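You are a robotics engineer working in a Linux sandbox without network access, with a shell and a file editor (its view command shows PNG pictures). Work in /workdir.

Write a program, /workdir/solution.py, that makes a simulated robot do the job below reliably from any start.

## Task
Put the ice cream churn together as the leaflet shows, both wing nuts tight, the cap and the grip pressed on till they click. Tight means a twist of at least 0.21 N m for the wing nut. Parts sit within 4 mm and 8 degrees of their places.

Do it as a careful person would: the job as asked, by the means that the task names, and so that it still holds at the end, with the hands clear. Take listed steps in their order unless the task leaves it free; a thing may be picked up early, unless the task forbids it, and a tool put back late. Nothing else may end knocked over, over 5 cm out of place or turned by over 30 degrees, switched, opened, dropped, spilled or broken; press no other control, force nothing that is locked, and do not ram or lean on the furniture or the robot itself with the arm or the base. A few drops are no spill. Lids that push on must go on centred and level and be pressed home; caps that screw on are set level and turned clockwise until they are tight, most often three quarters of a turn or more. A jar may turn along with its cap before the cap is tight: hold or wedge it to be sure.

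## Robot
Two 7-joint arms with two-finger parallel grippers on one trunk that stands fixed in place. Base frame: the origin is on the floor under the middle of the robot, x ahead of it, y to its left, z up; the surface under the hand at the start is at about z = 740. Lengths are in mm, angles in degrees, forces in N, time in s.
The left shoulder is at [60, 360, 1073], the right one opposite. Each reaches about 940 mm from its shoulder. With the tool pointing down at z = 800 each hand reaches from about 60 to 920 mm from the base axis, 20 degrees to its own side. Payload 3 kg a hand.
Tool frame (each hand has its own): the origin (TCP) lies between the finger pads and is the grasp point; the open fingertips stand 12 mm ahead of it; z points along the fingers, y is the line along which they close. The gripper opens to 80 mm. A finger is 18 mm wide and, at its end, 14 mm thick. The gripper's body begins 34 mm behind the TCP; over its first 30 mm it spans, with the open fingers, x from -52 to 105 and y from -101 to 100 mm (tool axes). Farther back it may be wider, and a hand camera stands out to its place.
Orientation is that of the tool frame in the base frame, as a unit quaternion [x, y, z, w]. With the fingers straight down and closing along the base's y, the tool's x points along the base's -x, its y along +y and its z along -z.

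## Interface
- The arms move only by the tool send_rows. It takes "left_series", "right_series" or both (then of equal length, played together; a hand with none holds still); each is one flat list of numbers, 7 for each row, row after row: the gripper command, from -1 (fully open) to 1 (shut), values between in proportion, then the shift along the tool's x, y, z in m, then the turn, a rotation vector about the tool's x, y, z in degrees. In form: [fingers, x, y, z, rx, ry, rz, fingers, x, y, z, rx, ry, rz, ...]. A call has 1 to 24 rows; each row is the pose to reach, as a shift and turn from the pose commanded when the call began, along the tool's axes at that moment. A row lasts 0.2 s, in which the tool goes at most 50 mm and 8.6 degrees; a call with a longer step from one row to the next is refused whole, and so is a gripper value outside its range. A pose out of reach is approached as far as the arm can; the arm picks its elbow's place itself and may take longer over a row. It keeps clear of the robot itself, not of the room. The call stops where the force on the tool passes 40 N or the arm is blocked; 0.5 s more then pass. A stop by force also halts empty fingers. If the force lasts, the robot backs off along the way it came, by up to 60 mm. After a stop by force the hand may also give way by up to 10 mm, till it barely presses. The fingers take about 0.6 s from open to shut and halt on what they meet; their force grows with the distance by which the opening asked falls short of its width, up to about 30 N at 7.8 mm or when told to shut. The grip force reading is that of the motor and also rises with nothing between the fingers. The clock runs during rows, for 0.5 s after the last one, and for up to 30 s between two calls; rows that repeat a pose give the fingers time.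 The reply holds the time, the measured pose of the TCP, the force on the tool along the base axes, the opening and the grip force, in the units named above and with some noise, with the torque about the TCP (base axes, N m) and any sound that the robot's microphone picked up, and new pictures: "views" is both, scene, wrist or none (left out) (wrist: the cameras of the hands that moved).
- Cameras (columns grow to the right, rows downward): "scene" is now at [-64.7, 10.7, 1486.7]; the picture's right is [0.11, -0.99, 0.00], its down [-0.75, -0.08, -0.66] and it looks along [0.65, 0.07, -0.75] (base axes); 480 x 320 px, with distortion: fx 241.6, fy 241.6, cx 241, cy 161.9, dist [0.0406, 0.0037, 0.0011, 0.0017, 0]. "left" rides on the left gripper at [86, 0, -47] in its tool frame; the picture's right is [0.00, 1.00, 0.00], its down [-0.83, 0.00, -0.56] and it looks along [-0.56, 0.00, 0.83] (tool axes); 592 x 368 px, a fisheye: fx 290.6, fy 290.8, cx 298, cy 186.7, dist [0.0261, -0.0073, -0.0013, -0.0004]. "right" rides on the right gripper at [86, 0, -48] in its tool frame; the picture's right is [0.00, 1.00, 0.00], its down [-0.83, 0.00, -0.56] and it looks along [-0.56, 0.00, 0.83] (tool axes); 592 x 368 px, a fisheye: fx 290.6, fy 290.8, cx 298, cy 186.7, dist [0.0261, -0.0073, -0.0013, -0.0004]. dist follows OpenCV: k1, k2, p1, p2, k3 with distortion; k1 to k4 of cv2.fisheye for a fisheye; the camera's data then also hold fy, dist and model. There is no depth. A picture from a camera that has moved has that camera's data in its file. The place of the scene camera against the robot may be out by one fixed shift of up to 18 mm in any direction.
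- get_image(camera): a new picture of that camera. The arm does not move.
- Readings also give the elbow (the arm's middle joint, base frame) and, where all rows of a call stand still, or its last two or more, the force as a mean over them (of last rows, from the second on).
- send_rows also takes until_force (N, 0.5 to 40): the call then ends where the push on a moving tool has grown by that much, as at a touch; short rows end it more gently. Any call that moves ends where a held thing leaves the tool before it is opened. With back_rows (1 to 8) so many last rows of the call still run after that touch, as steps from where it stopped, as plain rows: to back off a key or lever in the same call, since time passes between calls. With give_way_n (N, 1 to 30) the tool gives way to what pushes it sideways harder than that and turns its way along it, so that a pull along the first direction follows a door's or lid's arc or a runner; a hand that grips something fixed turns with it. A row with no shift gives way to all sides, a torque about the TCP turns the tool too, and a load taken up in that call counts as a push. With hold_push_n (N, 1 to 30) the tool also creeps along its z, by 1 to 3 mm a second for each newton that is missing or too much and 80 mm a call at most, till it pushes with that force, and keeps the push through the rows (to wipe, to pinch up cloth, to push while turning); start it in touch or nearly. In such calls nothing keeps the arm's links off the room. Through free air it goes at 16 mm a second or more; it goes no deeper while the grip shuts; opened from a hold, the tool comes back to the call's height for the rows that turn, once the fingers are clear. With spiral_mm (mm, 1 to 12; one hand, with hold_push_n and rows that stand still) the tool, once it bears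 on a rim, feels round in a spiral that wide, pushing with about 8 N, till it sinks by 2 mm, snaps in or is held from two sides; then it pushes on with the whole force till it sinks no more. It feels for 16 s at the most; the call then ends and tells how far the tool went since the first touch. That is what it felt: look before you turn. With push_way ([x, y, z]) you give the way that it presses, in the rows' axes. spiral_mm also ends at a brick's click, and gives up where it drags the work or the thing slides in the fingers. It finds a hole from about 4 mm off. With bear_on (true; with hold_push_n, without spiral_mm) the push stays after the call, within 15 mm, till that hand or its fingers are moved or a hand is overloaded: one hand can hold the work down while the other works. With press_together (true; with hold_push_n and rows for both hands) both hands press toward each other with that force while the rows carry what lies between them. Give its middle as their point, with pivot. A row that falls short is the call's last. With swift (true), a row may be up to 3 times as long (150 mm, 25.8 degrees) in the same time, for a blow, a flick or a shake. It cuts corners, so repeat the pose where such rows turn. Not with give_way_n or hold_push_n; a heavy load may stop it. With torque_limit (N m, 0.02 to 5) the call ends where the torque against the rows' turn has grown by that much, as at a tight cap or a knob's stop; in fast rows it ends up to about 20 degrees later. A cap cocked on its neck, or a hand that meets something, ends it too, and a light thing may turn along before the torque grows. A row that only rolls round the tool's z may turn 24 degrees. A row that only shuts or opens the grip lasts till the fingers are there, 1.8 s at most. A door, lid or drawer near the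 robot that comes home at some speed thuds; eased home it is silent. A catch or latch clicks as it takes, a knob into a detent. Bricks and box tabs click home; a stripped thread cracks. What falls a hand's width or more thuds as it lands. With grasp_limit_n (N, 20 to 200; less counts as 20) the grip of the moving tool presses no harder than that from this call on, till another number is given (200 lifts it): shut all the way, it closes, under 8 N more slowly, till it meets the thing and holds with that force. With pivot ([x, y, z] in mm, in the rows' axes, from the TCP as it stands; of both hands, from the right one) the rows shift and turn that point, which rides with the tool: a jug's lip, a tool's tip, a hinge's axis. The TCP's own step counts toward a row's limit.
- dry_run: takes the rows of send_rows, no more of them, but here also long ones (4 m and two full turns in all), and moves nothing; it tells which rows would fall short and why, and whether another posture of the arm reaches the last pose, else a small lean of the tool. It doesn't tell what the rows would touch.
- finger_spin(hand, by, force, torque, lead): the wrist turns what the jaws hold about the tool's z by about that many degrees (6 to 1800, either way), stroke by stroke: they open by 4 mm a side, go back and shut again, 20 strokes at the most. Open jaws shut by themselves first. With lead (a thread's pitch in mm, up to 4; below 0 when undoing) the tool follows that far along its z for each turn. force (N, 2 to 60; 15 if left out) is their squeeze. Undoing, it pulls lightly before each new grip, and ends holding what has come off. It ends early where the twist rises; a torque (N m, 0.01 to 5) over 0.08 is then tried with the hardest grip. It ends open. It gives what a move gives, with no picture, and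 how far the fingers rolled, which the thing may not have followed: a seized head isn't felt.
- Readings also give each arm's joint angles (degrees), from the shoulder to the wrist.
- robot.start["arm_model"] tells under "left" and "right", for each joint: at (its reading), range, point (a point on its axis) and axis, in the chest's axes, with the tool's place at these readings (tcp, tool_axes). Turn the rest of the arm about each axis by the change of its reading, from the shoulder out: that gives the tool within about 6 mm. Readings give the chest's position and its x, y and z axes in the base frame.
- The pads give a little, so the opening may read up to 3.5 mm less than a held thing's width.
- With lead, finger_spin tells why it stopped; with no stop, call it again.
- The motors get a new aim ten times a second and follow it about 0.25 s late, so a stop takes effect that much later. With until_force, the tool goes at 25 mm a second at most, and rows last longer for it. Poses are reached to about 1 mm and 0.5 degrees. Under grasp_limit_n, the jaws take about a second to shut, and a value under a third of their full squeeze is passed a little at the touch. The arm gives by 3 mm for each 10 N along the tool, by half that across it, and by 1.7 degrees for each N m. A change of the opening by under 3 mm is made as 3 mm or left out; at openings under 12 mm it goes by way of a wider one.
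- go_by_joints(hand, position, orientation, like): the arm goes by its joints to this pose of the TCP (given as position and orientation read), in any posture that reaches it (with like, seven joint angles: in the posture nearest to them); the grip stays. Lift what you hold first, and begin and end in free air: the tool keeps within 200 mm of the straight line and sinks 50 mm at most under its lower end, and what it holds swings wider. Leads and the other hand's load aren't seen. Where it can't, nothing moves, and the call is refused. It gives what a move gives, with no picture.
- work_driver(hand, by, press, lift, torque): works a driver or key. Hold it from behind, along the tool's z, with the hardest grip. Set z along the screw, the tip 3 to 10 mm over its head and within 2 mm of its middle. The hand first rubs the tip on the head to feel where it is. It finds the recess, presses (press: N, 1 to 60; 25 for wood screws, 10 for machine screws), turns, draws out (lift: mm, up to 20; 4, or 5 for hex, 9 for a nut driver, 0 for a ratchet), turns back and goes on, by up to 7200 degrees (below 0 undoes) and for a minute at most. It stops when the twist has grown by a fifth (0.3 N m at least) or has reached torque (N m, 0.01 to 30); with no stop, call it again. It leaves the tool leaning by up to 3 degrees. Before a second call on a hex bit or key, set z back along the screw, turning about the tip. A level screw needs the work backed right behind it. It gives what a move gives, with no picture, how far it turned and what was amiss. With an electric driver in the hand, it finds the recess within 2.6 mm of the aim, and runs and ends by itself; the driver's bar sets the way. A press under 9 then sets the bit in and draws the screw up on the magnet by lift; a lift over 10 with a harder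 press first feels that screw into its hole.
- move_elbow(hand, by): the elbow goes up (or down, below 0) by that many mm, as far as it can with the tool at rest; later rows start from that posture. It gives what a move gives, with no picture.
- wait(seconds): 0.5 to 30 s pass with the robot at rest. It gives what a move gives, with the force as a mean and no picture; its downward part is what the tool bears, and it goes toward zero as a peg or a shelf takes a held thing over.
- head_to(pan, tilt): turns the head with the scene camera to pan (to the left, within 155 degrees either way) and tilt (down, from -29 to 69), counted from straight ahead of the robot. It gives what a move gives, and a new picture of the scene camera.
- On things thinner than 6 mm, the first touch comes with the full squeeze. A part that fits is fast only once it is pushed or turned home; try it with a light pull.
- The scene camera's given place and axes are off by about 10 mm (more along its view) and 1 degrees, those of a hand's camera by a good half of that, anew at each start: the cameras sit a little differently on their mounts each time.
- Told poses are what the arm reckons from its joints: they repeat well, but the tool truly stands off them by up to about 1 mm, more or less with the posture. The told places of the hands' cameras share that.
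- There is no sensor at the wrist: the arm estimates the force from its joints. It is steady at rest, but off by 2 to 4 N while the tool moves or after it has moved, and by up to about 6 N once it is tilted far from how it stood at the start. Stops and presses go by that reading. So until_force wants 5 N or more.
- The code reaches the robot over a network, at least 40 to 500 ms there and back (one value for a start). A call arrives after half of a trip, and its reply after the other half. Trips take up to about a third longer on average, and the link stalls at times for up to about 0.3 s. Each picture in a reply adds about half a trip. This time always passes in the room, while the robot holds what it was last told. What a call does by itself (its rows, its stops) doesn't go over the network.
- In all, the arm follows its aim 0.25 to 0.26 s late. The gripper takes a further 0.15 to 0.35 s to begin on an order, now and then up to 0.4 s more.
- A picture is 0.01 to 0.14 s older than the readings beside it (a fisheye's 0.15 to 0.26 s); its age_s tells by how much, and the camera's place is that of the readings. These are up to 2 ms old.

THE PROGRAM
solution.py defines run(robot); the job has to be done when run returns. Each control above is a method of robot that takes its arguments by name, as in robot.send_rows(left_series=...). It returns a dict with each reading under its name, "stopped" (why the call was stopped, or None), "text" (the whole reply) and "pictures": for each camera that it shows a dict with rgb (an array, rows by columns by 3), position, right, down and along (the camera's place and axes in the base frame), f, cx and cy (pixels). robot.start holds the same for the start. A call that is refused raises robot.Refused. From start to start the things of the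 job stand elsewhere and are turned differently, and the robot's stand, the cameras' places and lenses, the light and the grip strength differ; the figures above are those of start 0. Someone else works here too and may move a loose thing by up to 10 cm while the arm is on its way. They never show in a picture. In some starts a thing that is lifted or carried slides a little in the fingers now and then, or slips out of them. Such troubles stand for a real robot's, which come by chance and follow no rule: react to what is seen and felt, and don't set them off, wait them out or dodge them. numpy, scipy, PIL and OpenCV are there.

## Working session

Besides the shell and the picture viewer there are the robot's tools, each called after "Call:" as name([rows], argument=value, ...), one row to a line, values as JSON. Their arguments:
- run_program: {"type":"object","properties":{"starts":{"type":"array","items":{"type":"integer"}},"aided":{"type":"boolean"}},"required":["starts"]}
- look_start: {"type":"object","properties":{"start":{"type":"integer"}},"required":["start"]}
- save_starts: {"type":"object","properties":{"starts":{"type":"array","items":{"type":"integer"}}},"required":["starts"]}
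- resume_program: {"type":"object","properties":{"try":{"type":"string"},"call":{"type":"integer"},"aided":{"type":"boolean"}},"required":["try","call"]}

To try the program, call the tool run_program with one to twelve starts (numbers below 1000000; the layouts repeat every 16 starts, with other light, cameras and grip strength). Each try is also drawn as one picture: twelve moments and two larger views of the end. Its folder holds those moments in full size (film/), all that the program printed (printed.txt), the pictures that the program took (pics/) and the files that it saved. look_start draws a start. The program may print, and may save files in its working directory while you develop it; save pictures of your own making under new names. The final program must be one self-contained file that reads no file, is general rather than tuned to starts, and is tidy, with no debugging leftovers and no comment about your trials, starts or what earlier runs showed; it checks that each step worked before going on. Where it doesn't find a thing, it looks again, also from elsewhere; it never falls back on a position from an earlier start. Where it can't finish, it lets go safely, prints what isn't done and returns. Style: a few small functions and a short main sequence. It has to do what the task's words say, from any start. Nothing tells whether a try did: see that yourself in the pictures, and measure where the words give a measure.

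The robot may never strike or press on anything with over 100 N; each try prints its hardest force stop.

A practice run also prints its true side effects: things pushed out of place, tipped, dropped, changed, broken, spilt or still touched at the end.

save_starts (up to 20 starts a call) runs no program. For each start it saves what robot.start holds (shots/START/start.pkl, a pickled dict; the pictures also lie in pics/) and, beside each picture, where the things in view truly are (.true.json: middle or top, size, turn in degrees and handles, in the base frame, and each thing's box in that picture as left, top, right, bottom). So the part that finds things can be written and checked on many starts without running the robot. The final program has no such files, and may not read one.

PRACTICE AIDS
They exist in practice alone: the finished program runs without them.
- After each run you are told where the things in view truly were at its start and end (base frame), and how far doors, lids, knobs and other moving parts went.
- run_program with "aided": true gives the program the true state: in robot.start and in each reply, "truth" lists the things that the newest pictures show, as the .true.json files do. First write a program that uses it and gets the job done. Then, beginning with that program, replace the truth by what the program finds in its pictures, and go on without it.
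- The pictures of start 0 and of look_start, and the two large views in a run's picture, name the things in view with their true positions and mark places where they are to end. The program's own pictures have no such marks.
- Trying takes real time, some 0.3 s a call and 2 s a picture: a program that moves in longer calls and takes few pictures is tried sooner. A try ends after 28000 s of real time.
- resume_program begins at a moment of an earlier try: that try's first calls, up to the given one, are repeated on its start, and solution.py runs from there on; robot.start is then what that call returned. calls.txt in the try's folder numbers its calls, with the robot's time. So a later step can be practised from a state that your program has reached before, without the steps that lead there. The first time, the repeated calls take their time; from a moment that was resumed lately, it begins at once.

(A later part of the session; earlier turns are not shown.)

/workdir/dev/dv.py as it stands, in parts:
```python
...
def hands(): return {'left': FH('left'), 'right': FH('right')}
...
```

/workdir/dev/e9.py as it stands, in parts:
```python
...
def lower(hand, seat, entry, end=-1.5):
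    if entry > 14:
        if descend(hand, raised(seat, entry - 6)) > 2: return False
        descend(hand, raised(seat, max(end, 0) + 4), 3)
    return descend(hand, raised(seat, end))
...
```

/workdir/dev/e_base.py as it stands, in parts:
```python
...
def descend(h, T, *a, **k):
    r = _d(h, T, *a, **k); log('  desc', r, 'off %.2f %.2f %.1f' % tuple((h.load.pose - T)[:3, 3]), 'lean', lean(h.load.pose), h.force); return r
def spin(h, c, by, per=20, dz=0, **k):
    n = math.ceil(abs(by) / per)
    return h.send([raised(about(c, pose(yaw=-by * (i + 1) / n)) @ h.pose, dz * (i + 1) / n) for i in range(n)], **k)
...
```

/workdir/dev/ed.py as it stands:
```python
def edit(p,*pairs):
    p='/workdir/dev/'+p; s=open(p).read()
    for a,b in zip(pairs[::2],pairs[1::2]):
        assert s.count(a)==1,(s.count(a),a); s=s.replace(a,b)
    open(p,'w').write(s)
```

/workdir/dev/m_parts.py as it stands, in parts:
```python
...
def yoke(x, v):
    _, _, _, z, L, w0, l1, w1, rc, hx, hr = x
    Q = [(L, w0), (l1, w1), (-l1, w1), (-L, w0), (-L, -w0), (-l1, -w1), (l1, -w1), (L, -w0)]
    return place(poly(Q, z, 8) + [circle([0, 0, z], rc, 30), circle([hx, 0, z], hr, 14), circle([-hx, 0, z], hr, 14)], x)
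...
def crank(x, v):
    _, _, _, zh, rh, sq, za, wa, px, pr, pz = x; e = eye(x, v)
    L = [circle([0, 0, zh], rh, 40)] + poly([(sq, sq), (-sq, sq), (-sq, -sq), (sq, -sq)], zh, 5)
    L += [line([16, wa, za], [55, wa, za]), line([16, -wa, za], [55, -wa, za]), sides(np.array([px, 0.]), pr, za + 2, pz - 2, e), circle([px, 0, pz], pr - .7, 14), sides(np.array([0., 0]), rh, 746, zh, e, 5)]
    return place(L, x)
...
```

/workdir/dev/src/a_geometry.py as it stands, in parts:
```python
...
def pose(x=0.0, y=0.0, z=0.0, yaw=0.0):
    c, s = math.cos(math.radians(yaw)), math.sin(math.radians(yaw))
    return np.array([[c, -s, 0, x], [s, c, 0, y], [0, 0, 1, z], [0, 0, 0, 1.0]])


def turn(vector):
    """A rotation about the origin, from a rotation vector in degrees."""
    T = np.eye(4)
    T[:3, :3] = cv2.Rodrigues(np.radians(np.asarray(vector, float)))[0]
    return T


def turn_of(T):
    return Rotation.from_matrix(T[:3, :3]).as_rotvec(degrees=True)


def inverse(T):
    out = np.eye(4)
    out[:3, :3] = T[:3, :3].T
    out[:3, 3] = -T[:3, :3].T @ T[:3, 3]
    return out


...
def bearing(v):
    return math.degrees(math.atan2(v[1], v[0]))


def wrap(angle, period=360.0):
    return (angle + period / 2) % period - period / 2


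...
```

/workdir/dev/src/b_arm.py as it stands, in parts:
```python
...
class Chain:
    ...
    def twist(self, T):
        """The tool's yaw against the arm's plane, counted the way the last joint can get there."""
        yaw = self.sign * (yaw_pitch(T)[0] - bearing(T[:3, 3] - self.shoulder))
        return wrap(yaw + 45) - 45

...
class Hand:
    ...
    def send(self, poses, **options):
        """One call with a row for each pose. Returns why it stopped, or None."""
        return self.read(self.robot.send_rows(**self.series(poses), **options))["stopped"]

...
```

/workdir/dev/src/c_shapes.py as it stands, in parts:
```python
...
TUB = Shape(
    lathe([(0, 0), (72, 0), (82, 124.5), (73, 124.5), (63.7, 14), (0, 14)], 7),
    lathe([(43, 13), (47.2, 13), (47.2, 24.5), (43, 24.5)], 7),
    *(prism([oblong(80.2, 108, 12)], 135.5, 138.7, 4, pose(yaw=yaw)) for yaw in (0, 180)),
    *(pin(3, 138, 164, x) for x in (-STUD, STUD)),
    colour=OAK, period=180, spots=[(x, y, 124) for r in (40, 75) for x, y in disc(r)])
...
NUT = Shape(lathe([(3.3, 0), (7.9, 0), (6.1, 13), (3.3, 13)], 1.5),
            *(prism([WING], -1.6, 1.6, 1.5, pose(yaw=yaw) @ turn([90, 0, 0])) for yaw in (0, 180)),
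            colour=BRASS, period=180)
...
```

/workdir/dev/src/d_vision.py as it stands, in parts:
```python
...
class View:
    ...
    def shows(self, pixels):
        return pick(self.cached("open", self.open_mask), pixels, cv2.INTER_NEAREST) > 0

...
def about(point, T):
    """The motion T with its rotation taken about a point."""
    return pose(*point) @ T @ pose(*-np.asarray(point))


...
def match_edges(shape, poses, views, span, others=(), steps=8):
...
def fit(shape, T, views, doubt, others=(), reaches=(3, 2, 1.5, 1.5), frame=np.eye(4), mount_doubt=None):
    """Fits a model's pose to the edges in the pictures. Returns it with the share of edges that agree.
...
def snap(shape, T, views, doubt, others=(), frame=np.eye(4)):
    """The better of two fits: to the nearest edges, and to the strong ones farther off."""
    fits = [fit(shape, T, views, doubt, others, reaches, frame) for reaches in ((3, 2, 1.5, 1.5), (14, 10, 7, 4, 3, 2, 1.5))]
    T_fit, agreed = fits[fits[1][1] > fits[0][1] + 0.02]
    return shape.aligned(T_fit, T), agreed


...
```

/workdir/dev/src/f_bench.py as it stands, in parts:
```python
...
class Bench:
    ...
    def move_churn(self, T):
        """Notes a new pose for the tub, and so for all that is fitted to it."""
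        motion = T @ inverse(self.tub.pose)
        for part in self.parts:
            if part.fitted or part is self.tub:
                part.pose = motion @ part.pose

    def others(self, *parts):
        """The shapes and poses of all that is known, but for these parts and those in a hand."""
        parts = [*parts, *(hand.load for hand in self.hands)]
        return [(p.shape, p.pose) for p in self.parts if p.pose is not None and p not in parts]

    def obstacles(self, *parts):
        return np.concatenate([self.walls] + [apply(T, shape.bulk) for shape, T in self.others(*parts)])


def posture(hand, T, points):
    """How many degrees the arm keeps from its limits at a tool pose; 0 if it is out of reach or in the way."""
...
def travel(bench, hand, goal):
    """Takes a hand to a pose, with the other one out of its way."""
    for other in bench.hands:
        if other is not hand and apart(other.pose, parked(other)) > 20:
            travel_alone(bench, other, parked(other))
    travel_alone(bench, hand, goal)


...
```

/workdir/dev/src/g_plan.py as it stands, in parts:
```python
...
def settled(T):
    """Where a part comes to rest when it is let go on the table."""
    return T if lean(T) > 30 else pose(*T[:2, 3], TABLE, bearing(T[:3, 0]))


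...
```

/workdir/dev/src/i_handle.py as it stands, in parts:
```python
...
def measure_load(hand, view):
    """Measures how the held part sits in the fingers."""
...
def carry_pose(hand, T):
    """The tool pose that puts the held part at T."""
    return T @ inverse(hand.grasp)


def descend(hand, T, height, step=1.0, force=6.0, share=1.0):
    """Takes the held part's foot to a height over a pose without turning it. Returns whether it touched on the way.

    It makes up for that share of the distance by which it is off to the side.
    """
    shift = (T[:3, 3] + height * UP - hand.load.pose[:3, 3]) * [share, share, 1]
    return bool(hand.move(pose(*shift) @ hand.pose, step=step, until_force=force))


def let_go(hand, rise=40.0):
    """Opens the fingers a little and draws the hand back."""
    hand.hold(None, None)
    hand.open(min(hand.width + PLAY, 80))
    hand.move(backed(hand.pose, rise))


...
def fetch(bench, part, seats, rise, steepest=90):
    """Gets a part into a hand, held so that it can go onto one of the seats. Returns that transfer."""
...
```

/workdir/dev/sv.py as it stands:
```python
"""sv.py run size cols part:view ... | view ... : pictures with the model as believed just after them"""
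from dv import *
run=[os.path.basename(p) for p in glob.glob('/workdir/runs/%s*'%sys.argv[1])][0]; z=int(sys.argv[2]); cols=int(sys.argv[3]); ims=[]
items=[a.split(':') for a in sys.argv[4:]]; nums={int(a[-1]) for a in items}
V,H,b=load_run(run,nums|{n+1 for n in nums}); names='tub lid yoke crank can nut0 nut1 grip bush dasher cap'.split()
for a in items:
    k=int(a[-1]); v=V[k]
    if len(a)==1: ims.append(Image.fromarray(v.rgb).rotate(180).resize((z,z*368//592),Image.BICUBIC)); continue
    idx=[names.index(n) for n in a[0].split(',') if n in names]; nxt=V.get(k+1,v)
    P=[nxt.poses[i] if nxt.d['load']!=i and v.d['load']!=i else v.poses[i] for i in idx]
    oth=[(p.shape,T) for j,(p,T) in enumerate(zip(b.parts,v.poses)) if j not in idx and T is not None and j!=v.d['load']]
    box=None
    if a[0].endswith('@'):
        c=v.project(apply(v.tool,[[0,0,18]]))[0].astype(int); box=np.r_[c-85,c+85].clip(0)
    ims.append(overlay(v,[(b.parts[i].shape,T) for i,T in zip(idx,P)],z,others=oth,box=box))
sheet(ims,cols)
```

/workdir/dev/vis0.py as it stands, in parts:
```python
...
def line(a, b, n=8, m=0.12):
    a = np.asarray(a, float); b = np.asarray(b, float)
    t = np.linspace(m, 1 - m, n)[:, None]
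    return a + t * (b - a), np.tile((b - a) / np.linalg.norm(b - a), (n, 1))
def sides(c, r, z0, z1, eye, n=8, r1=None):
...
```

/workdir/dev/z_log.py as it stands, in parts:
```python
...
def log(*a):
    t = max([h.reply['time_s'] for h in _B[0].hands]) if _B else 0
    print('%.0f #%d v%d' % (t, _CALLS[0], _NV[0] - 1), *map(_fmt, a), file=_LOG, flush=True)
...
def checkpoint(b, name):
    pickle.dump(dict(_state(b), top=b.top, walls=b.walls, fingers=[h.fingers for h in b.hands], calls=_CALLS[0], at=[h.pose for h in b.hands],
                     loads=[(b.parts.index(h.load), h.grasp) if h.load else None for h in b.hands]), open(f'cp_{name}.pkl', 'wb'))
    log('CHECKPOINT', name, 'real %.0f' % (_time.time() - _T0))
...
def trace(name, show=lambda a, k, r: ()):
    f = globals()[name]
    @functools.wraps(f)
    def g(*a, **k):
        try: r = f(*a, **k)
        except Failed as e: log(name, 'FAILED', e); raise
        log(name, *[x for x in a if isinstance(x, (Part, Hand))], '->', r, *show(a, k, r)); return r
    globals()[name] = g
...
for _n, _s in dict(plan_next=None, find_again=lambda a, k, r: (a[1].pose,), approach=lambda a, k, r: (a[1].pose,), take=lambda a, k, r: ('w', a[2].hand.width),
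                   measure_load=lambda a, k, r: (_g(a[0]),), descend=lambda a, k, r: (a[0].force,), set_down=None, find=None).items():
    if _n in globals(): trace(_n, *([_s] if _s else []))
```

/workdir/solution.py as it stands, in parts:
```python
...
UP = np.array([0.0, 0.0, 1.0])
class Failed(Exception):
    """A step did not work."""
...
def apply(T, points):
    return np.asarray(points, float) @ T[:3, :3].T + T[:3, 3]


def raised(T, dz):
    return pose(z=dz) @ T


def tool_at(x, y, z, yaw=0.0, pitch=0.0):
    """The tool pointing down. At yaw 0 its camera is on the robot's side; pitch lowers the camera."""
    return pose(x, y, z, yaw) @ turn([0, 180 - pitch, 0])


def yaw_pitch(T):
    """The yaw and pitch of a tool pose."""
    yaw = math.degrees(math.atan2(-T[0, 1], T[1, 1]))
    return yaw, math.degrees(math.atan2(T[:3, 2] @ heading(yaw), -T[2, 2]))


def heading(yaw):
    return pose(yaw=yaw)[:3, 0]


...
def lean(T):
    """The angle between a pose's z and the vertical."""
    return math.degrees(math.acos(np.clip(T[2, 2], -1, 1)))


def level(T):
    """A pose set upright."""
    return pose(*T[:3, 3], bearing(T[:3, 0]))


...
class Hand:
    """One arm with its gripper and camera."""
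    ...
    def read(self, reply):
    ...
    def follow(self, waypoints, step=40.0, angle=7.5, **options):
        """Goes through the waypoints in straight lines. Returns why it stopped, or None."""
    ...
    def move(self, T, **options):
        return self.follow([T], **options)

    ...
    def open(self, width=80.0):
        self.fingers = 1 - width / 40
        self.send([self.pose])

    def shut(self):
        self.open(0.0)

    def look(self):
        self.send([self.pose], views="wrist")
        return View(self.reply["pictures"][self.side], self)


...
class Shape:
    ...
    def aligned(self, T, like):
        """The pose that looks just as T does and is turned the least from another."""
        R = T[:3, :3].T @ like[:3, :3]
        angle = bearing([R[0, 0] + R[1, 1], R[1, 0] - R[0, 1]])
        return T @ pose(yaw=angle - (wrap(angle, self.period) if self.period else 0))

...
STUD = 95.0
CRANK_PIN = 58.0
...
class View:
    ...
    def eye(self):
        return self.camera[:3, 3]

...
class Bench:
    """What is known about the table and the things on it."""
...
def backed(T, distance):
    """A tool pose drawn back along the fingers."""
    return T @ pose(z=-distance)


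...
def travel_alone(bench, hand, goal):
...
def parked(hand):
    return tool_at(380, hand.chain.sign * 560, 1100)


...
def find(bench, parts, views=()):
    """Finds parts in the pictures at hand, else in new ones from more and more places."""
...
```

Call:
resume_program(try="018_start0", call=192, aided=true)

```text
start 0: the program ran to its end; ended at 545 s after 8 calls; force stops 0; side effects: none; picture: runs/019_start0/film.png
truly, at the start (base frame, mm): churn tub middle [581.0, 138.0, 822.0], turned -175.0 degrees; cream can middle [766.0, 237.0, 792.0], turned 77.0 degrees; churn dasher middle [804.0, 447.0, 824.0], turned 100.0 degrees; can lid middle [521.0, 292.0, 752.0], turned -179.0 degrees; churn yoke middle [448.0, -64.0, 746.0], turned 175.0 degrees; bearing bush middle [465.0, 409.0, 750.0], turned -143.0 degrees; churn crank middle [624.0, -41.0, 759.0], turned 174.0 degrees; wing nut middle [777.0, 139.0, 746.0], turned -74.0 degrees; wing nut middle [475.0, -147.0, 746.0], turned 52.0 degrees; shaft cap middle [664.0, -198.0, 748.0], turned 162.0 degrees; crank grip middle [757.0, -4.0, 752.0], turned -120.0 degrees
truly, at the end (base frame, mm): churn tub middle [578.0, 138.0, 822.0], turned -176.0 degrees; cream can middle [578.0, 138.0, 806.0], turned 49.0 degrees; churn dasher middle [577.0, 138.0, 842.0], turned 4.0 degrees; can lid middle [577.0, 138.0, 865.0], turned -86.0 degrees; churn yoke middle [578.0, 138.0, 886.0], turned -176.0 degrees; bearing bush middle [465.0, 409.0, 750.0], turned -143.0 degrees; churn crank middle [624.0, -41.0, 759.0], turned 174.0 degrees; wing nut middle [483.0, 132.0, 903.0], turned -163.0 degrees; wing nut middle [475.0, -147.0, 746.0], turned 52.0 degrees; shaft cap middle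 [664.0, -198.0, 748.0], turned 162.0 degrees; crank grip middle [757.0, -4.0, 752.0], turned -120.0 degrees
```

```bash
cd /workdir/runs; cut -c1-420 019*/log.txt
```

```text
412 #193 v-1 <485.9 131.0 898.0 y107.0 l0.0>
413 #194 v0 {'name': 'churn tub', 'centre': [581.0, 138.0, 822.0], 'yaw': -175.0, 'tilt': 0, 'foot_top_z': [740.0, 904.0]}
413 #194 v0 {'name': 'wing nut', 'centre': [486.0, 130.0, 908.0], 'yaw': 107.0, 'tilt': 0, 'foot_top_z': [898.0, 918.0]}
413 #195 v0    > finger_spin  fingers rolled: 360.0|strokes: 4 F [-1.8 -0.4  0.9] z 916.00
444 #195 v0 <485.0 129.4 916.0 y15.9 l179.3> 48.90 [  9. -12.   6.] -129.70
445 #196 v1 {'name': 'churn tub', 'centre': [580.0, 138.0, 822.0], 'yaw': -175.0, 'tilt': 0, 'foot_top_z': [740.0, 904.0]}
445 #196 v1 {'name': 'wing nut', 'centre': [485.0, 129.0, 907.0], 'yaw': 106.0, 'tilt': 0, 'foot_top_z': [897.0, 917.0]}
445 #197 v1    > finger_spin  fingers rolled: 990.0|strokes: 7 F [-1.5 -1.4  0.6] z 913.10
513 #197 v1 <484.0 131.2 913.1 y-74.5 l179.1> 48.90 [22.  2. 13.] -208.40
514 #198 v2 {'name': 'churn tub', 'centre': [579.0, 138.0, 822.0], 'yaw': -176.0, 'tilt': 0, 'foot_top_z': [740.0, 904.0]}
514 #198 v2 {'name': 'wing nut', 'centre': [484.0, 131.0, 904.0], 'yaw': -164.0, 'tilt': 0, 'foot_top_z': [894.0, 914.0]}
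514 #199 v2    > finger_spin  fingers rolled: 360.0|strokes: 3 F [-2.2 -1.   2.2] z 912.30
544 #199 v2 <483.2 131.9 912.3 y-74.2 l178.6> 48.90 [16. -4. -7.] -208.30
545 #200 v3 {'name': 'churn tub', 'centre': [578.0, 138.0, 822.0], 'yaw': -176.0, 'tilt': 0, 'foot_top_z': [740.0, 904.0]}
545 #200 v3 {'name': 'wing nut', 'centre': [483.0, 132.0, 903.0], 'yaw': -163.0, 'tilt': 0, 'foot_top_z': [893.0, 913.0]}
```

```bash
cd /workdir/dev; cat > e_tr.py <<'E'
def tr(h):
    h.look()
    log([(t['centre'], t['yaw']) for t in h.reply.get('truth') or [] if t['name'] in ('wing nut', 'churn tub') and t['centre'][2] > 800])
E
cat > e14.py <<'E'
def run(robot):
    b = Bench(robot); h = b.hands[0]
    for by, q in ((1080, 0.3), (180, 0.3), (180, 0.45)):
        r = h.read(b.robot.finger_spin(hand='left', by=by, force=15, torque=q, lead=1.0)); log(h.pose, h.width, h.torque * 100, h.joints[6]); h.fingers = 1 - h.width / 40; tr(h)
E
cat src/*.py z_log.py e_base.py e_tr.py e14.py > ../solution.py
```

```text
(no output)
```

Call:
resume_program(try="019_start0", call=200, aided=true)

```text
start 0: the program ran to its end; ended at 656 s after 6 calls; force stops 0; side effects: none; picture: runs/020_start0/film.png
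truly, at the start (base frame, mm): churn tub middle [581.0, 138.0, 822.0], turned -175.0 degrees; cream can middle [766.0, 237.0, 792.0], turned 77.0 degrees; churn dasher middle [804.0, 447.0, 824.0], turned 100.0 degrees; can lid middle [521.0, 292.0, 752.0], turned -179.0 degrees; churn yoke middle [448.0, -64.0, 746.0], turned 175.0 degrees; bearing bush middle [465.0, 409.0, 750.0], turned -143.0 degrees; churn crank middle [624.0, -41.0, 759.0], turned 174.0 degrees; wing nut middle [777.0, 139.0, 746.0], turned -74.0 degrees; wing nut middle [475.0, -147.0, 746.0], turned 52.0 degrees; shaft cap middle [664.0, -198.0, 748.0], turned 162.0 degrees; crank grip middle [757.0, -4.0, 752.0], turned -120.0 degrees
truly, at the end (base frame, mm): churn tub middle [576.0, 137.0, 822.0], turned -179.0 degrees; cream can middle [575.0, 137.0, 806.0], turned 47.0 degrees; churn dasher middle [575.0, 137.0, 842.0], turned 1.0 degrees; can lid middle [576.0, 137.0, 865.0], turned -89.0 degrees; churn yoke middle [576.0, 137.0, 886.0], turned -179.0 degrees; bearing bush middle [465.0, 409.0, 750.0], turned -143.0 degrees; churn crank middle [624.0, -41.0, 759.0], turned 174.0 degrees; wing nut middle [481.0, 135.0, 902.0], turned 124.0 degrees; wing nut middle [475.0, -147.0, 746.0], turned 52.0 degrees; shaft cap middle [664.0, -198.0, 748.0], turned 162.0 degrees; crank grip middle [757.0, -4.0, 752.0], turned -120.0 degrees
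```

```bash
cd /workdir/runs; cut -c1-420 020*/log.txt; cd ../dev; cat > e14.py <<'E'
def run(robot):
    b = Bench(robot); h = b.hands[0]; c = np.array([483.2, 131.6, 890]); y = yaw_pitch(h.pose)[0]; z = 912.3; extra = 0
    for k in range(6):
        h.open(46); spin(h, c, -180, 22.5); h.move(tool_at(*c[:2], z - 0.5 * k, yaw_pitch(h.pose)[0]))
        if k == 0: spin(h, c, -30); spin(h, c, 30)
        h.shut(); line = []
        for i in range(15):
            spin(h, c, 12, 6, dz=-12 / 360); line.append(int(round(h.torque[2] * 100)))
            if abs(h.torque[2]) > 0.4: extra += 1; log('  F', h.force, h.width, h.torque * 100); tr(h)
            if extra > 4: break
        log(k, line); tr(h)
        if extra > 4: break
    h.open(46); tr(h)
E
cat src/*.py z_log.py e_base.py e_tr.py e14.py > ../solution.py
```

```text
545 #1 v-1    > finger_spin t at the wrist rose to the torque asked for fingers rolled: 428.0|strokes: 5|stopped: the twist at the wrist rose to the torque asked for F [-2.5 -0.7  1. ] z 911.30
595 #1 v-1 <481.4 133.1 911.3 y52.5 l179.0> 49.70 [18. -5.  4.] -93.00
596 #2 v0 [([576.0, 138.0, 822.0], -177.0), ([482.0, 133.0, 902.0], 145.0)]
596 #3 v0    > finger_spin  shut on nothing fingers rolled: 86.0|strokes: 2|stopped: the grip shut on nothing F [-3.  -0.9 -0.2] z 910.30
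618 #3 v0 <480.9 134.1 910.3 y-6.3 l179.1> 13.50 [  2. -13.   4.] -149.40
619 #4 v1 [([575.0, 138.0, 822.0], -178.0), ([481.0, 134.0, 902.0], 146.0)]
619 #5 v1    > finger_spin t at the wrist rose to the torque asked for fingers rolled: 85.0|strokes: 3|stopped: the twist at the wrist rose to the torque asked for F [-2.3  0.1  0.9] z 914.60
655 #5 v1 <480.8 135.0 914.6 y98.7 l178.6> 42.90 [  6. -14. -10.] -48.20
656 #6 v2 [([576.0, 137.0, 822.0], -179.0), ([481.0, 135.0, 902.0], 124.0)]
```

Call:
resume_program(try="019_start0", call=200, aided=true)

```text
start 0: the program ran to its end; ended at 640 s after 85 calls; force stops 0; side effects: none; picture: runs/021_start0/film.png
truly, at the start (base frame, mm): churn tub middle [581.0, 138.0, 822.0], turned -175.0 degrees; cream can middle [766.0, 237.0, 792.0], turned 77.0 degrees; churn dasher middle [804.0, 447.0, 824.0], turned 100.0 degrees; can lid middle [521.0, 292.0, 752.0], turned -179.0 degrees; churn yoke middle [448.0, -64.0, 746.0], turned 175.0 degrees; bearing bush middle [465.0, 409.0, 750.0], turned -143.0 degrees; churn crank middle [624.0, -41.0, 759.0], turned 174.0 degrees; wing nut middle [777.0, 139.0, 746.0], turned -74.0 degrees; wing nut middle [475.0, -147.0, 746.0], turned 52.0 degrees; shaft cap middle [664.0, -198.0, 748.0], turned 162.0 degrees; crank grip middle [757.0, -4.0, 752.0], turned -120.0 degrees
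truly, at the end (base frame, mm): churn tub middle [470.0, 26.0, 822.0], turned 74.0 degrees; cream can middle [468.0, 26.0, 806.0], turned -60.0 degrees; churn dasher middle [468.0, 27.0, 842.0], turned -104.0 degrees; can lid middle [468.0, 26.0, 865.0], turned 165.0 degrees; churn yoke middle [469.0, 25.0, 886.0], turned 75.0 degrees; bearing bush middle [465.0, 409.0, 750.0], turned -143.0 degrees; churn crank middle [624.0, -41.0, 759.0], turned 174.0 degrees; wing nut middle [496.0, 117.0, 902.0], turned 7.0 degrees; wing nut middle [475.0, -147.0, 746.0], turned 52.0 degrees; shaft cap middle [664.0, -198.0, 748.0], turned 162.0 degrees; crank grip middle [757.0, -4.0, 752.0], turned -120.0 degrees
```

```bash
cd /workdir/runs; cut -c1-220 021*/log.txt
```

```text
568 #21 v-1 0 [-19, -2, -7, -10, -6, -15, -14, -9, -13, -5, -5, 4, -5, 5, 5]
569 #22 v0 [([578.0, 138.0, 822.0], -176.0), ([483.0, 131.0, 903.0], 17.0)]
590 #41 v0 1 [-15, -15, 8, -5, 8, 4, -2, -15, -6, -14, -8, -6, 6, 0, -16]
591 #42 v1 [([577.0, 138.0, 822.0], -177.0), ([483.0, 133.0, 902.0], -163.0)]
613 #61 v1   F [-6.7 -1.1  8.7] 14.00 [ 9. -2. 54.]
614 #62 v2 [([575.0, 138.0, 822.0], -177.0), ([480.0, 133.0, 902.0], 136.0)]
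614 #62 v2 2 [-14, -8, 11, 13, 10, 0, -13, -31, -12, 8, 6, 3, 25, 24, 54]
615 #63 v3 [([575.0, 138.0, 822.0], -177.0), ([480.0, 133.0, 902.0], 136.0)]
626 #72 v3   F [5.4 3.3 4. ] 14.30 [11. -4. 42.]
627 #73 v4 [([571.0, 79.0, 829.0], 141.0), ([489.0, 133.0, 905.0], 77.0)]
631 #77 v4   F [ 3.1 -0.4  5.2] 14.30 [-31. -27.  43.]
632 #78 v5 [([505.0, 29.0, 828.0], 95.0), ([488.0, 126.0, 905.0], 29.0)]
633 #79 v5   F [ 3.6 -2.9  4.1] 14.30 [-23. -38.  47.]
634 #80 v6 [([484.0, 26.0, 829.0], 83.0), ([486.0, 124.0, 905.0], 17.0)]
635 #81 v6   F [ 3.6 -4.2  3.9] 14.00 [ 2. 12. 44.]
636 #82 v7 [([461.0, 28.0, 828.0], 71.0), ([484.0, 124.0, 905.0], 5.0)]
636 #82 v7 3 [29, 31, 31, 39, 42, 38, 38, 30, 43, 47, 44]
637 #83 v8 [([461.0, 28.0, 828.0], 71.0), ([484.0, 124.0, 905.0], 5.0)]
640 #85 v9 [([470.0, 26.0, 822.0], 74.0), ([496.0, 117.0, 902.0], 7.0)]
```

```bash
cd /workdir/dev; cat > src/j_job.py <<'E'
# ---------------------------------------------------------------- bringing a part to its seat

def measure_churn(bench, views):
    """Measures the tub as this hand sees it from here. Returns the share of its edges that agree."""
    T, agreed = snap(TUB, settled(bench.tub.pose), views, [2, 2, 1, 0, 0, 1], bench.others(bench.tub))
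    bench.move_churn(T)
    return agreed


def measure_fitted(bench, part, views, doubt):
    """Measures a part on the churn. It keeps its pose if too little of it shows."""
    T, agreed = fit(part.shape, part.pose, views, doubt, bench.others(part), (5, 3, 2, 1.5, 1.5))
    if agreed > 0.3:
        part.pose = T
    return agreed


def sight(bench, hand, host, seat, heights):
    """Lowers the held part by stages over its seat on a host, and measures both on the way. Returns the seat's pose."""
    views = []
    for above in heights:
        T = carry_pose(hand, host.pose @ seat @ pose(z=above))
        if views:
            hand.move(T, until_force=10)
        else:
            travel(bench, hand, T)
        views.append(hand.look())
        measure_load(hand, views[-1])
        measure_churn(bench, views)
    if host is not bench.tub:
        measure_fitted(bench, host, views, [0.7, 0.7, 0, 0, 0, 2])
    return host.pose @ seat


def height(hand, seat):
    """How far the held part is above its seat."""
    return (inverse(seat) @ hand.load.pose)[2, 3]


def steer(hand, seat, mouth):
    """Lowers the held part to the height where it enters, by short steps that each bring it nearer to the axis."""
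    for count, above in enumerate(np.linspace(height(hand, seat), mouth, 5)[1:], 1):
        if descend(hand, seat, above, share=1 / count):
            return


def push(hand, force, **options):
    """Presses straight down, with the fingers as they are."""
    hand.send([hand.pose] * 4, hold_push_n=force, push_way=(-hand.pose[2, :3]).tolist(), **options)


def slide_on(bench, hand, seat, rest=1.5):
    """Lowers the held part to within rest of its seat, feeling for the way in at a rim. Returns whether it got there."""
    for feel in ({}, {}, {"spiral_mm": 2.5}, {"spiral_mm": 2.5}):
        descend(hand, seat, -1.5, 1.5, share=0)
        if height(hand, seat) > rest:
            push(hand, 7, **feel)
        if height(hand, seat) < rest:
            return True
    return False


def lower_dasher(bench, hand, seat):
    """Lowers the dasher into the middle of the can. Returns whether it got there."""
    before = hand.grasp
    descend(hand, seat, 97, share=0)
    measure_load(hand, hand.look())
    if np.linalg.norm(turn_of(inverse(before) @ hand.grasp)) > 1.5 or descend(hand, seat, 14, 3, 8, share=0):
        return False
    view = hand.look()
    measure_load(hand, view)
    measure_churn(bench, [view])
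    measure_fitted(bench, bench.can, [view], [1, 1, 0, 0, 0, 0])
    seat = pose(*(bench.can.pose - seat)[:2, 3]) @ seat
    steer(hand, seat, 3)
    return slide_on(bench, hand, seat)


def lower_lid(bench, hand, seat):
    """Slides the lid down the shaft as far as the gripper can follow, and centres it over the can."""
    if not slide_on(bench, hand, seat @ pose(z=24)):
        return False
    steer(hand, pose(*(bench.can.pose - seat)[:2, 3]) @ seat, 11)
    return True


def inspect(bench, hand, part):
    """Measures a part on the churn from two sides. Returns the share of its edges that agree."""
    views, way = [hand.look()], hand.chain.sign * np.sign(-45 - hand.chain.twist(hand.pose))
    aside = about(part.pose[:3, 3], pose(yaw=55 * way)) @ hand.pose
    if posture(hand, aside, bench.obstacles()) > 8:
        travel(bench, hand, aside)
        views.append(hand.look())
    measure_churn(bench, views)
    part.pose, agreed = snap(part.shape, part.pose, views, [1, 1, 3, 2, 2, 4], bench.others(part))
    if bench.dasher.fitted:
        measure_fitted(bench, bench.dasher, views, [1, 1, 0, 0, 0, 3])
    if bench.crank.fitted:
        measure_fitted(bench, bench.crank, views, [0.7, 0.7, 0.7, 1.5, 1.5, 3])
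    return agreed


# ---------------------------------------------------------------- fastening

def spin(hand, centre, angle, step=22.5, **options):
    """Turns the tool clockwise about a vertical axis. Returns why it stopped, or None."""
    count = math.ceil(abs(angle) / step)
    return hand.send([about(centre, pose(yaw=-angle * (k + 1) / count)) @ hand.pose for k in range(count)], **options)


def wound(hand):
    """How far clockwise the wrist stands from the middle of its turn."""
    return -hand.chain.sign * (hand.chain.twist(hand.pose) + 45)


def start_nut(bench, hand, seat):
    """Sets a nut on its stud and gives it its first turn. Returns whether the stud has entered it."""
    descend(hand, seat, 0, 0.6, share=0)
    spin(hand, seat[:3, 3], max(90 - wound(hand), 30), 15, hold_push_n=5)
    return slide_on(bench, hand, seat, 8.5)


def regrip(bench, hand, nut, stud, across_tips):
    """Winds the open fingers back, measures the nut, and shuts them on its wing tips or on its hub."""
    hand.open(46)
    spin(hand, nut.pose[:3, 3], -90 - wound(hand))
    view = hand.look()
    measure_churn(bench, [view])
    poses = [pose(*stud.pose[:2, 3], nut.pose[2, 3], yaw) for yaw in range(0, 180, 10)]
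    nut.pose = match_edges(NUT, poses, [view], 0.6, bench.others(nut), 1)[0]
    nut.pose, agreed = fit(NUT, nut.pose, [view], [0.1, 0.1, 1, 0, 0, 5], bench.others(nut))
    yaw = yaw_pitch(hand.pose)[0]
    yaw += wrap(bearing(nut.pose[:3, 0]) + (90 if across_tips else -20) - yaw - 50, 180) + 50 * hand.chain.sign * 0 + 50
    hand.move(tool_at(*nut.pose[:2, 3], nut.pose[2, 3] + 20, yaw))
    hand.shut()
    return agreed
E
python3 - <<'E'
print(1)
E
```

```text
1
```

```bash
cd /workdir/dev; python3 - <<'E'
s=open('src/j_job.py').read()
i=s.index('# ---------------------------------------------------------------- fastening')
s=s[:i]
s=s.replace('''def measure_churn(bench, views):
    """Measures the tub as this hand sees it from here. Returns the share of its edges that agree."""
    T, agreed = snap(TUB, settled(bench.tub.pose), views, [2, 2, 1, 0, 0, 1], bench.others(bench.tub))
''','''def measure_churn(bench, views, stud=None):
    """Measures the tub as this hand sees it from here; it may have been turned along about a stud."""
    T = settled(bench.tub.pose)
    if stud is not None:
        T = match_edges(TUB, [about(stud, pose(yaw=-angle)) @ T for angle in range(0, 41, 2)], views, 2, steps=2)[0]
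    T, agreed = snap(TUB, T, views, [2, 2, 1, 0, 0, 1], bench.others(bench.tub))
''')
open('src/j_job.py','w').write(s)
open('src/k_fasten.py','w').write('''# ---------------------------------------------------------------- fastening

TIGHT = 0.3


def spin(hand, centre, angle, step=22.5, **options):
    """Turns the tool clockwise about a vertical axis. Returns why it stopped, or None."""
    count = max(math.ceil(abs(angle) / step), 1)
    return hand.send([about(centre, pose(yaw=-angle * (k + 1) / count)) @ hand.pose for k in range(count)], **options)


def wound(hand):
    """How far clockwise the wrist stands from the middle of its turn."""
    return -hand.chain.sign * (hand.chain.twist(hand.pose) + 45)


def start_nut(bench, hand, seat):
    """Sets a nut on its stud and gives it its first turn. Returns whether the stud has entered it."""
    descend(hand, seat, 0, 0.6, share=0)
    spin(hand, seat[:3, 3], max(105 - wound(hand), 20), 15, hold_push_n=5)
    return slide_on(bench, hand, seat, 8.5)


def regrip(bench, hand, nut, offset):
    """Winds the open fingers back, measures the nut, and shuts them on it at an angle to its wings."""
    hand.open(46)
    spin(hand, nut.pose[:3, 3], -75 - wound(hand))
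    views = [hand.look()]
    measure_churn(bench, views, nut.pose[:3, 3])
    turned = [nut.pose @ pose(yaw=yaw) for yaw in range(0, 180, 8)]
    nut.pose = match_edges(NUT, turned, views, 0.8, bench.others(nut), 1)[0]
    if measure_fitted(bench, nut, views, [0.1, 0.1, 1, 0, 0, 5]) < 0.3:
        raise Failed("the wing nut is not on its stud")
    yaw = yaw_pitch(hand.pose)[0]
    yaw += wrap(bearing(nut.pose[:3, 0]) + offset - yaw + 30, 180) - 30
    hand.follow([tool_at(*nut.pose[:2, 3], nut.pose[2, 3] + 20, yaw)])
    hand.shut()


def run_down(hand, nut, idle, **options):
    """One stroke with a nut held by its wing tips, which slip once it is down. Returns whether they did."""
    while wound(hand) < 100:
        before = hand.pose
        stopped = spin(hand, nut.pose[:3, 3], min(106 - wound(hand), 92), torque_limit=0.35, **options)
        nut.pose = raised(nut.pose, -abs(turn_of(inverse(before) @ hand.pose)[2]) / 360)
        if stopped or hand.width < 29:
            return True
        idle.append(hand.torque[2])
    return False


def tighten(bench, hand, nut, idle):
    """One stroke by short steps with a nut held by its hub. Returns whether it is tight."""
    twists, before = [0.0] * 3, bench.tub.pose
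    while wound(hand) < 105:
        spin(hand, nut.pose[:3, 3], 5, 2.5)
        twists.append(hand.torque[2] - np.mean(idle))
        if np.mean(twists[-4:]) > TIGHT:
            return True
        if np.mean(twists[-4:]) > TIGHT / 2:
            measure_churn(bench, [hand.look()], nut.pose[:3, 3])
            if abs(turn_of(inverse(before) @ bench.tub.pose)[2]) > 8:
                return True
    return False


def screw_down(bench, hand, nut):
    """Turns a nut down its stud till it is tight."""
    idle, down = [0.0], False
    for _ in range(24):
        regrip(bench, hand, nut, -20 if down else 90)
        gap = nut.pose[2, 3] - bench.yoke.pose[2, 3] - 12
        if not down:
            down = run_down(hand, nut, idle, **({"hold_push_n": 5} if gap > 4.5 else {})) and gap < 2
        elif tighten(bench, hand, nut, idle):
            hand.open(46)
            return
    raise Failed("the wing nut did not get tight")


def heard(hand, *sounds):
    return any(line.startswith("heard") and sound in line for line in hand.reply["text"].splitlines() for sound in sounds)


def press_home(bench, hand, part):
    """Presses on a part's top with the shut fingertips, harder and harder, till it clicks."""
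    top = apply(part.pose, part.shape.high[2] * UP)
    hand.fingers = 1.0
    travel(bench, hand, tool_at(*top[:2], top[2] + 30, yaw_pitch(hand.pose)[0]))
    hand.move(tool_at(*top[:2], top[2] + 8, yaw_pitch(hand.pose)[0]), step=1.5, until_force=6)
    for _ in range(16):
        if heard(hand, "snap", "click") or hand.force[2] > 38:
            break
        hand.send([raised(hand.pose, -0.5), raised(hand.pose, -1)])
    clicked = heard(hand, "snap", "click")
    hand.move(raised(hand.pose, 30))
    if not clicked:
        raise Failed(f"the {part.name} did not click")


def shake_lid(bench, hand):
    """Moves the dasher round the can's middle, so that a lid that rests on the rim drops in."""
    x, y, z = apply(bench.dasher.pose, 155 * UP)
    yaw = yaw_pitch(hand.pose)[0]
    yaw += wrap(bearing(bench.dasher.pose[:3, 0]) - yaw, 90)
    hand.fingers = 1 - 24 / 40
    travel(bench, hand, tool_at(x, y, z + 25, yaw))
    hand.move(tool_at(x, y, z, yaw), until_force=8)
    hand.shut()
    middle = tool_at(*bench.can.pose[:2, 3], z, yaw)
    hand.send([pose(*1.8 * heading(angle) + 2 * UP) @ middle for angle in range(0, 540, 30)] + [raised(middle, 2), middle])
    let_go(hand, 60)


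''')
open('src/l_main.py','w').write('''# ---------------------------------------------------------------- the job

ANY_YAW = range(0, 360, 30)

Step = collections.namedtuple("Step", "part host x z yaws looks mouth lower")


def leaflet(bench):
    """The steps in their order.

    A part sits at x and z on its host, turned by one of the yaws. It is looked at from the heights in looks over that
    seat and enters at mouth; lower takes it on from there.
    """
    b = bench
    return [Step(b.can, b.tub, 0, 14, ANY_YAW, (170, 90, 22), 12, slide_on),
            Step(b.dasher, b.can, 0, 4, range(0, 360, 90), (166, 136, 112), 102, lower_dasher),
            Step(b.lid, b.dasher, 0, 95, ANY_YAW, (135, 105, 80), 67, lower_lid),
            Step(b.yoke, b.tub, 0, 139.7, (0, 180), (100, 60, 35), 25, slide_on),
            Step(b.nuts[0], b.tub, STUD, 151.7, ANY_YAW, (70, 40, 22), 13.5, start_nut),
            Step(b.nuts[1], b.tub, -STUD, 151.7, ANY_YAW, (70, 40, 22), 13.5, start_nut),
            Step(b.bush, b.dasher, 0, 121.7, ANY_YAW, (105, 75, 52), 40, slide_on),
            Step(b.crank, b.dasher, 0, 141.7, (0,), (85, 55, 32), 19, slide_on),
            Step(b.cap, b.dasher, 0, 159.7, ANY_YAW, (70, 40, 19), 9, set_on_bead),
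            Step(b.grip, b.crank, CRANK_PIN, 8, ANY_YAW, (95, 65, 41), 31, set_on_bead)]


def set_on_bead(bench, hand, seat):
    return slide_on(bench, hand, seat, 4.5)


def place(bench, step):
    """Fetches a part and lowers it onto its seat. Returns the hand, which has let go of it."""
    part, host = step.part, step.host
    seats = [level(host.pose @ pose(step.x, 0, step.z + 10 * (part is bench.lid), yaw)) for yaw in step.yaws]
    transfer = fetch(bench, part, seats, step.looks[0], 5 if part.shape is NUT else 90)
    hand, seat = transfer.hand, pose(step.x, 0, step.z, bearing(transfer.goal[:3, 0]) - bearing(host.pose[:3, 0]))
    for _ in range(3):
        at = sight(bench, hand, host, seat, step.looks)
        steer(hand, at, step.mouth)
        if step.lower(bench, hand, at):
            part.fitted = True
            let_go(hand, 0 if part.shape is NUT else 60)
            part.pose = part.pose if part.shape is NUT else host.pose @ seat
            return hand
        hand.move(raised(hand.pose, step.looks[0] - height(hand, at)), step=10)
    raise Failed(f"the {part.name} did not go on")


def seated(bench, hand, step):
    """Looks whether a part sits in its place."""
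    agreed = inspect(bench, hand, step.part)
    step.part.pose = step.part.shape.aligned(step.part.pose, bench.tub.pose)
    off = inverse(step.host.pose @ pose(step.x, 0, step.z)) @ step.part.pose
    good = agreed > 0.3 and np.linalg.norm(off[:2, 3]) < 3.5 and abs(off[2, 3]) < 2.5 and lean(off) < 3.5
    if good and step.part is not bench.crank:
        step.part.pose = pose(*step.part.pose[:2, 3], apply(step.host.pose, [step.x, 0, step.z])[2], bearing(step.part.pose[:3, 0]))
    return good


def install(bench, step):
    part = step.part
    for _ in range(5):
        try:
            if part.pose is None:
                find(bench, [part])
            hand = place(bench, step)
        except Dropped:
            continue
        if part.shape is NUT:
            screw_down(bench, hand, part)
            hand.move(backed(hand.pose, 60))
        if part in (bench.cap, bench.grip):
            press_home(bench, hand, part)
        if seated(bench, hand, step):
            return
        if part is bench.lid:
            shake_lid(bench, hand)
            if seated(bench, hand, step):
                return
        break
    raise Failed(f"the {part.name} is not in its place")


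def run(robot):
    bench = Bench(robot)
    try:
        survey(bench)
        for step in leaflet(bench):
            install(bench, step)
    except Failed as trouble:
        print(trouble)
    for hand in bench.hands:
        travel_alone(bench, hand, parked(hand))
''')
from ed import edit
edit('src/i_handle.py','''    shift = (T[:3, 3] + height * UP - hand.load.pose[:3, 3]) * [share, share, 1]
''','''    axes = T[:3, :3] if lean(T) < 5 else np.eye(3)
    shift = axes @ (((T - hand.load.pose)[:3, 3] @ axes + height * UP) * [share, share, 1])
''')
open('z_tr.py','w').write('''
def _off(a, k, r): return ('off %.2f %.2f %.1f' % tuple((a[0].load.pose - a[1])[:3, 3]), a[0].force) if a[0].load else ()
trace('sight', lambda a, k, r: ('tub', a[0].tub.pose)); trace('steer', _off); trace('slide_on', lambda a, k, r: _off(a[1:], k, r)); trace('fetch'); trace('lower_dasher'); trace('lower_lid', lambda a, k, r: _off(a[1:], k, r))
trace('inspect', lambda a, k, r: (a[2].pose, 'tub', a[0].tub.pose, *([a[0].dasher.pose] if a[0].dasher.fitted else []), *([a[0].crank.pose] if a[0].crank.fitted else []))); trace('seated'); trace('shake_lid'); trace('press_home')
trace('regrip', lambda a, k, r: (a[2].pose, 'w', a[1].width, 'tub', a[0].tub.pose)); trace('run_down', lambda a, k, r: (a[0].width,)); trace('tighten', lambda a, k, r: ('idle', np.mean(a[3]), np.std(a[3]), 'Mz', _TW[:], a[1].width, 'tub', a[0].tub.pose))
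_TW = []; _spin = spin
def spin(h, c, a, step=22.5, **k):
    r = _spin(h, c, a, step, **k)
    if a == 5: _TW.append(int(round(100 * h.torque[2])))
    else: _TW.clear()
    return r
_send = Hand.send
def _send2(h, *a, **k):
    r = _send(h, *a, **k)
    if _sys._getframe(1).f_code.co_name == 'press_home': log('  press z %.1f' % h.pose[2, 3], h.force)
    return r
Hand.send = _send2
_install = install; _survey = survey
def install(b, step): _install(b, step); checkpoint(b, step.part.name.split()[-1] + str(b.parts.index(step.part)))
def survey(b): _survey(b); checkpoint(b, 'survey')
''')
s=open('z_log.py').read().replace(" descend=lambda a, k, r: (a[0].force,),",""); open('z_log.py','w').write(s)
E
cat > mk.sh <<'E'
#!/bin/bash
cd /workdir/dev; cat src/*.py z_log.py z_tr.py "$@" > ../solution.py; cd /tmp; python3 -c "import sys; sys.path.insert(0,'/workdir'); import solution"; python3 -m pyflakes /workdir/solution.py 2>/dev/null | head
E
chmod +x mk.sh; echo "TIGHT = 0.42" > e_x.py; ./mk.sh e_x.py; python3 sv.py 018 400 3 tub,@:16 tub,@:32 nut0,@:17
```

```text
(no output)
```

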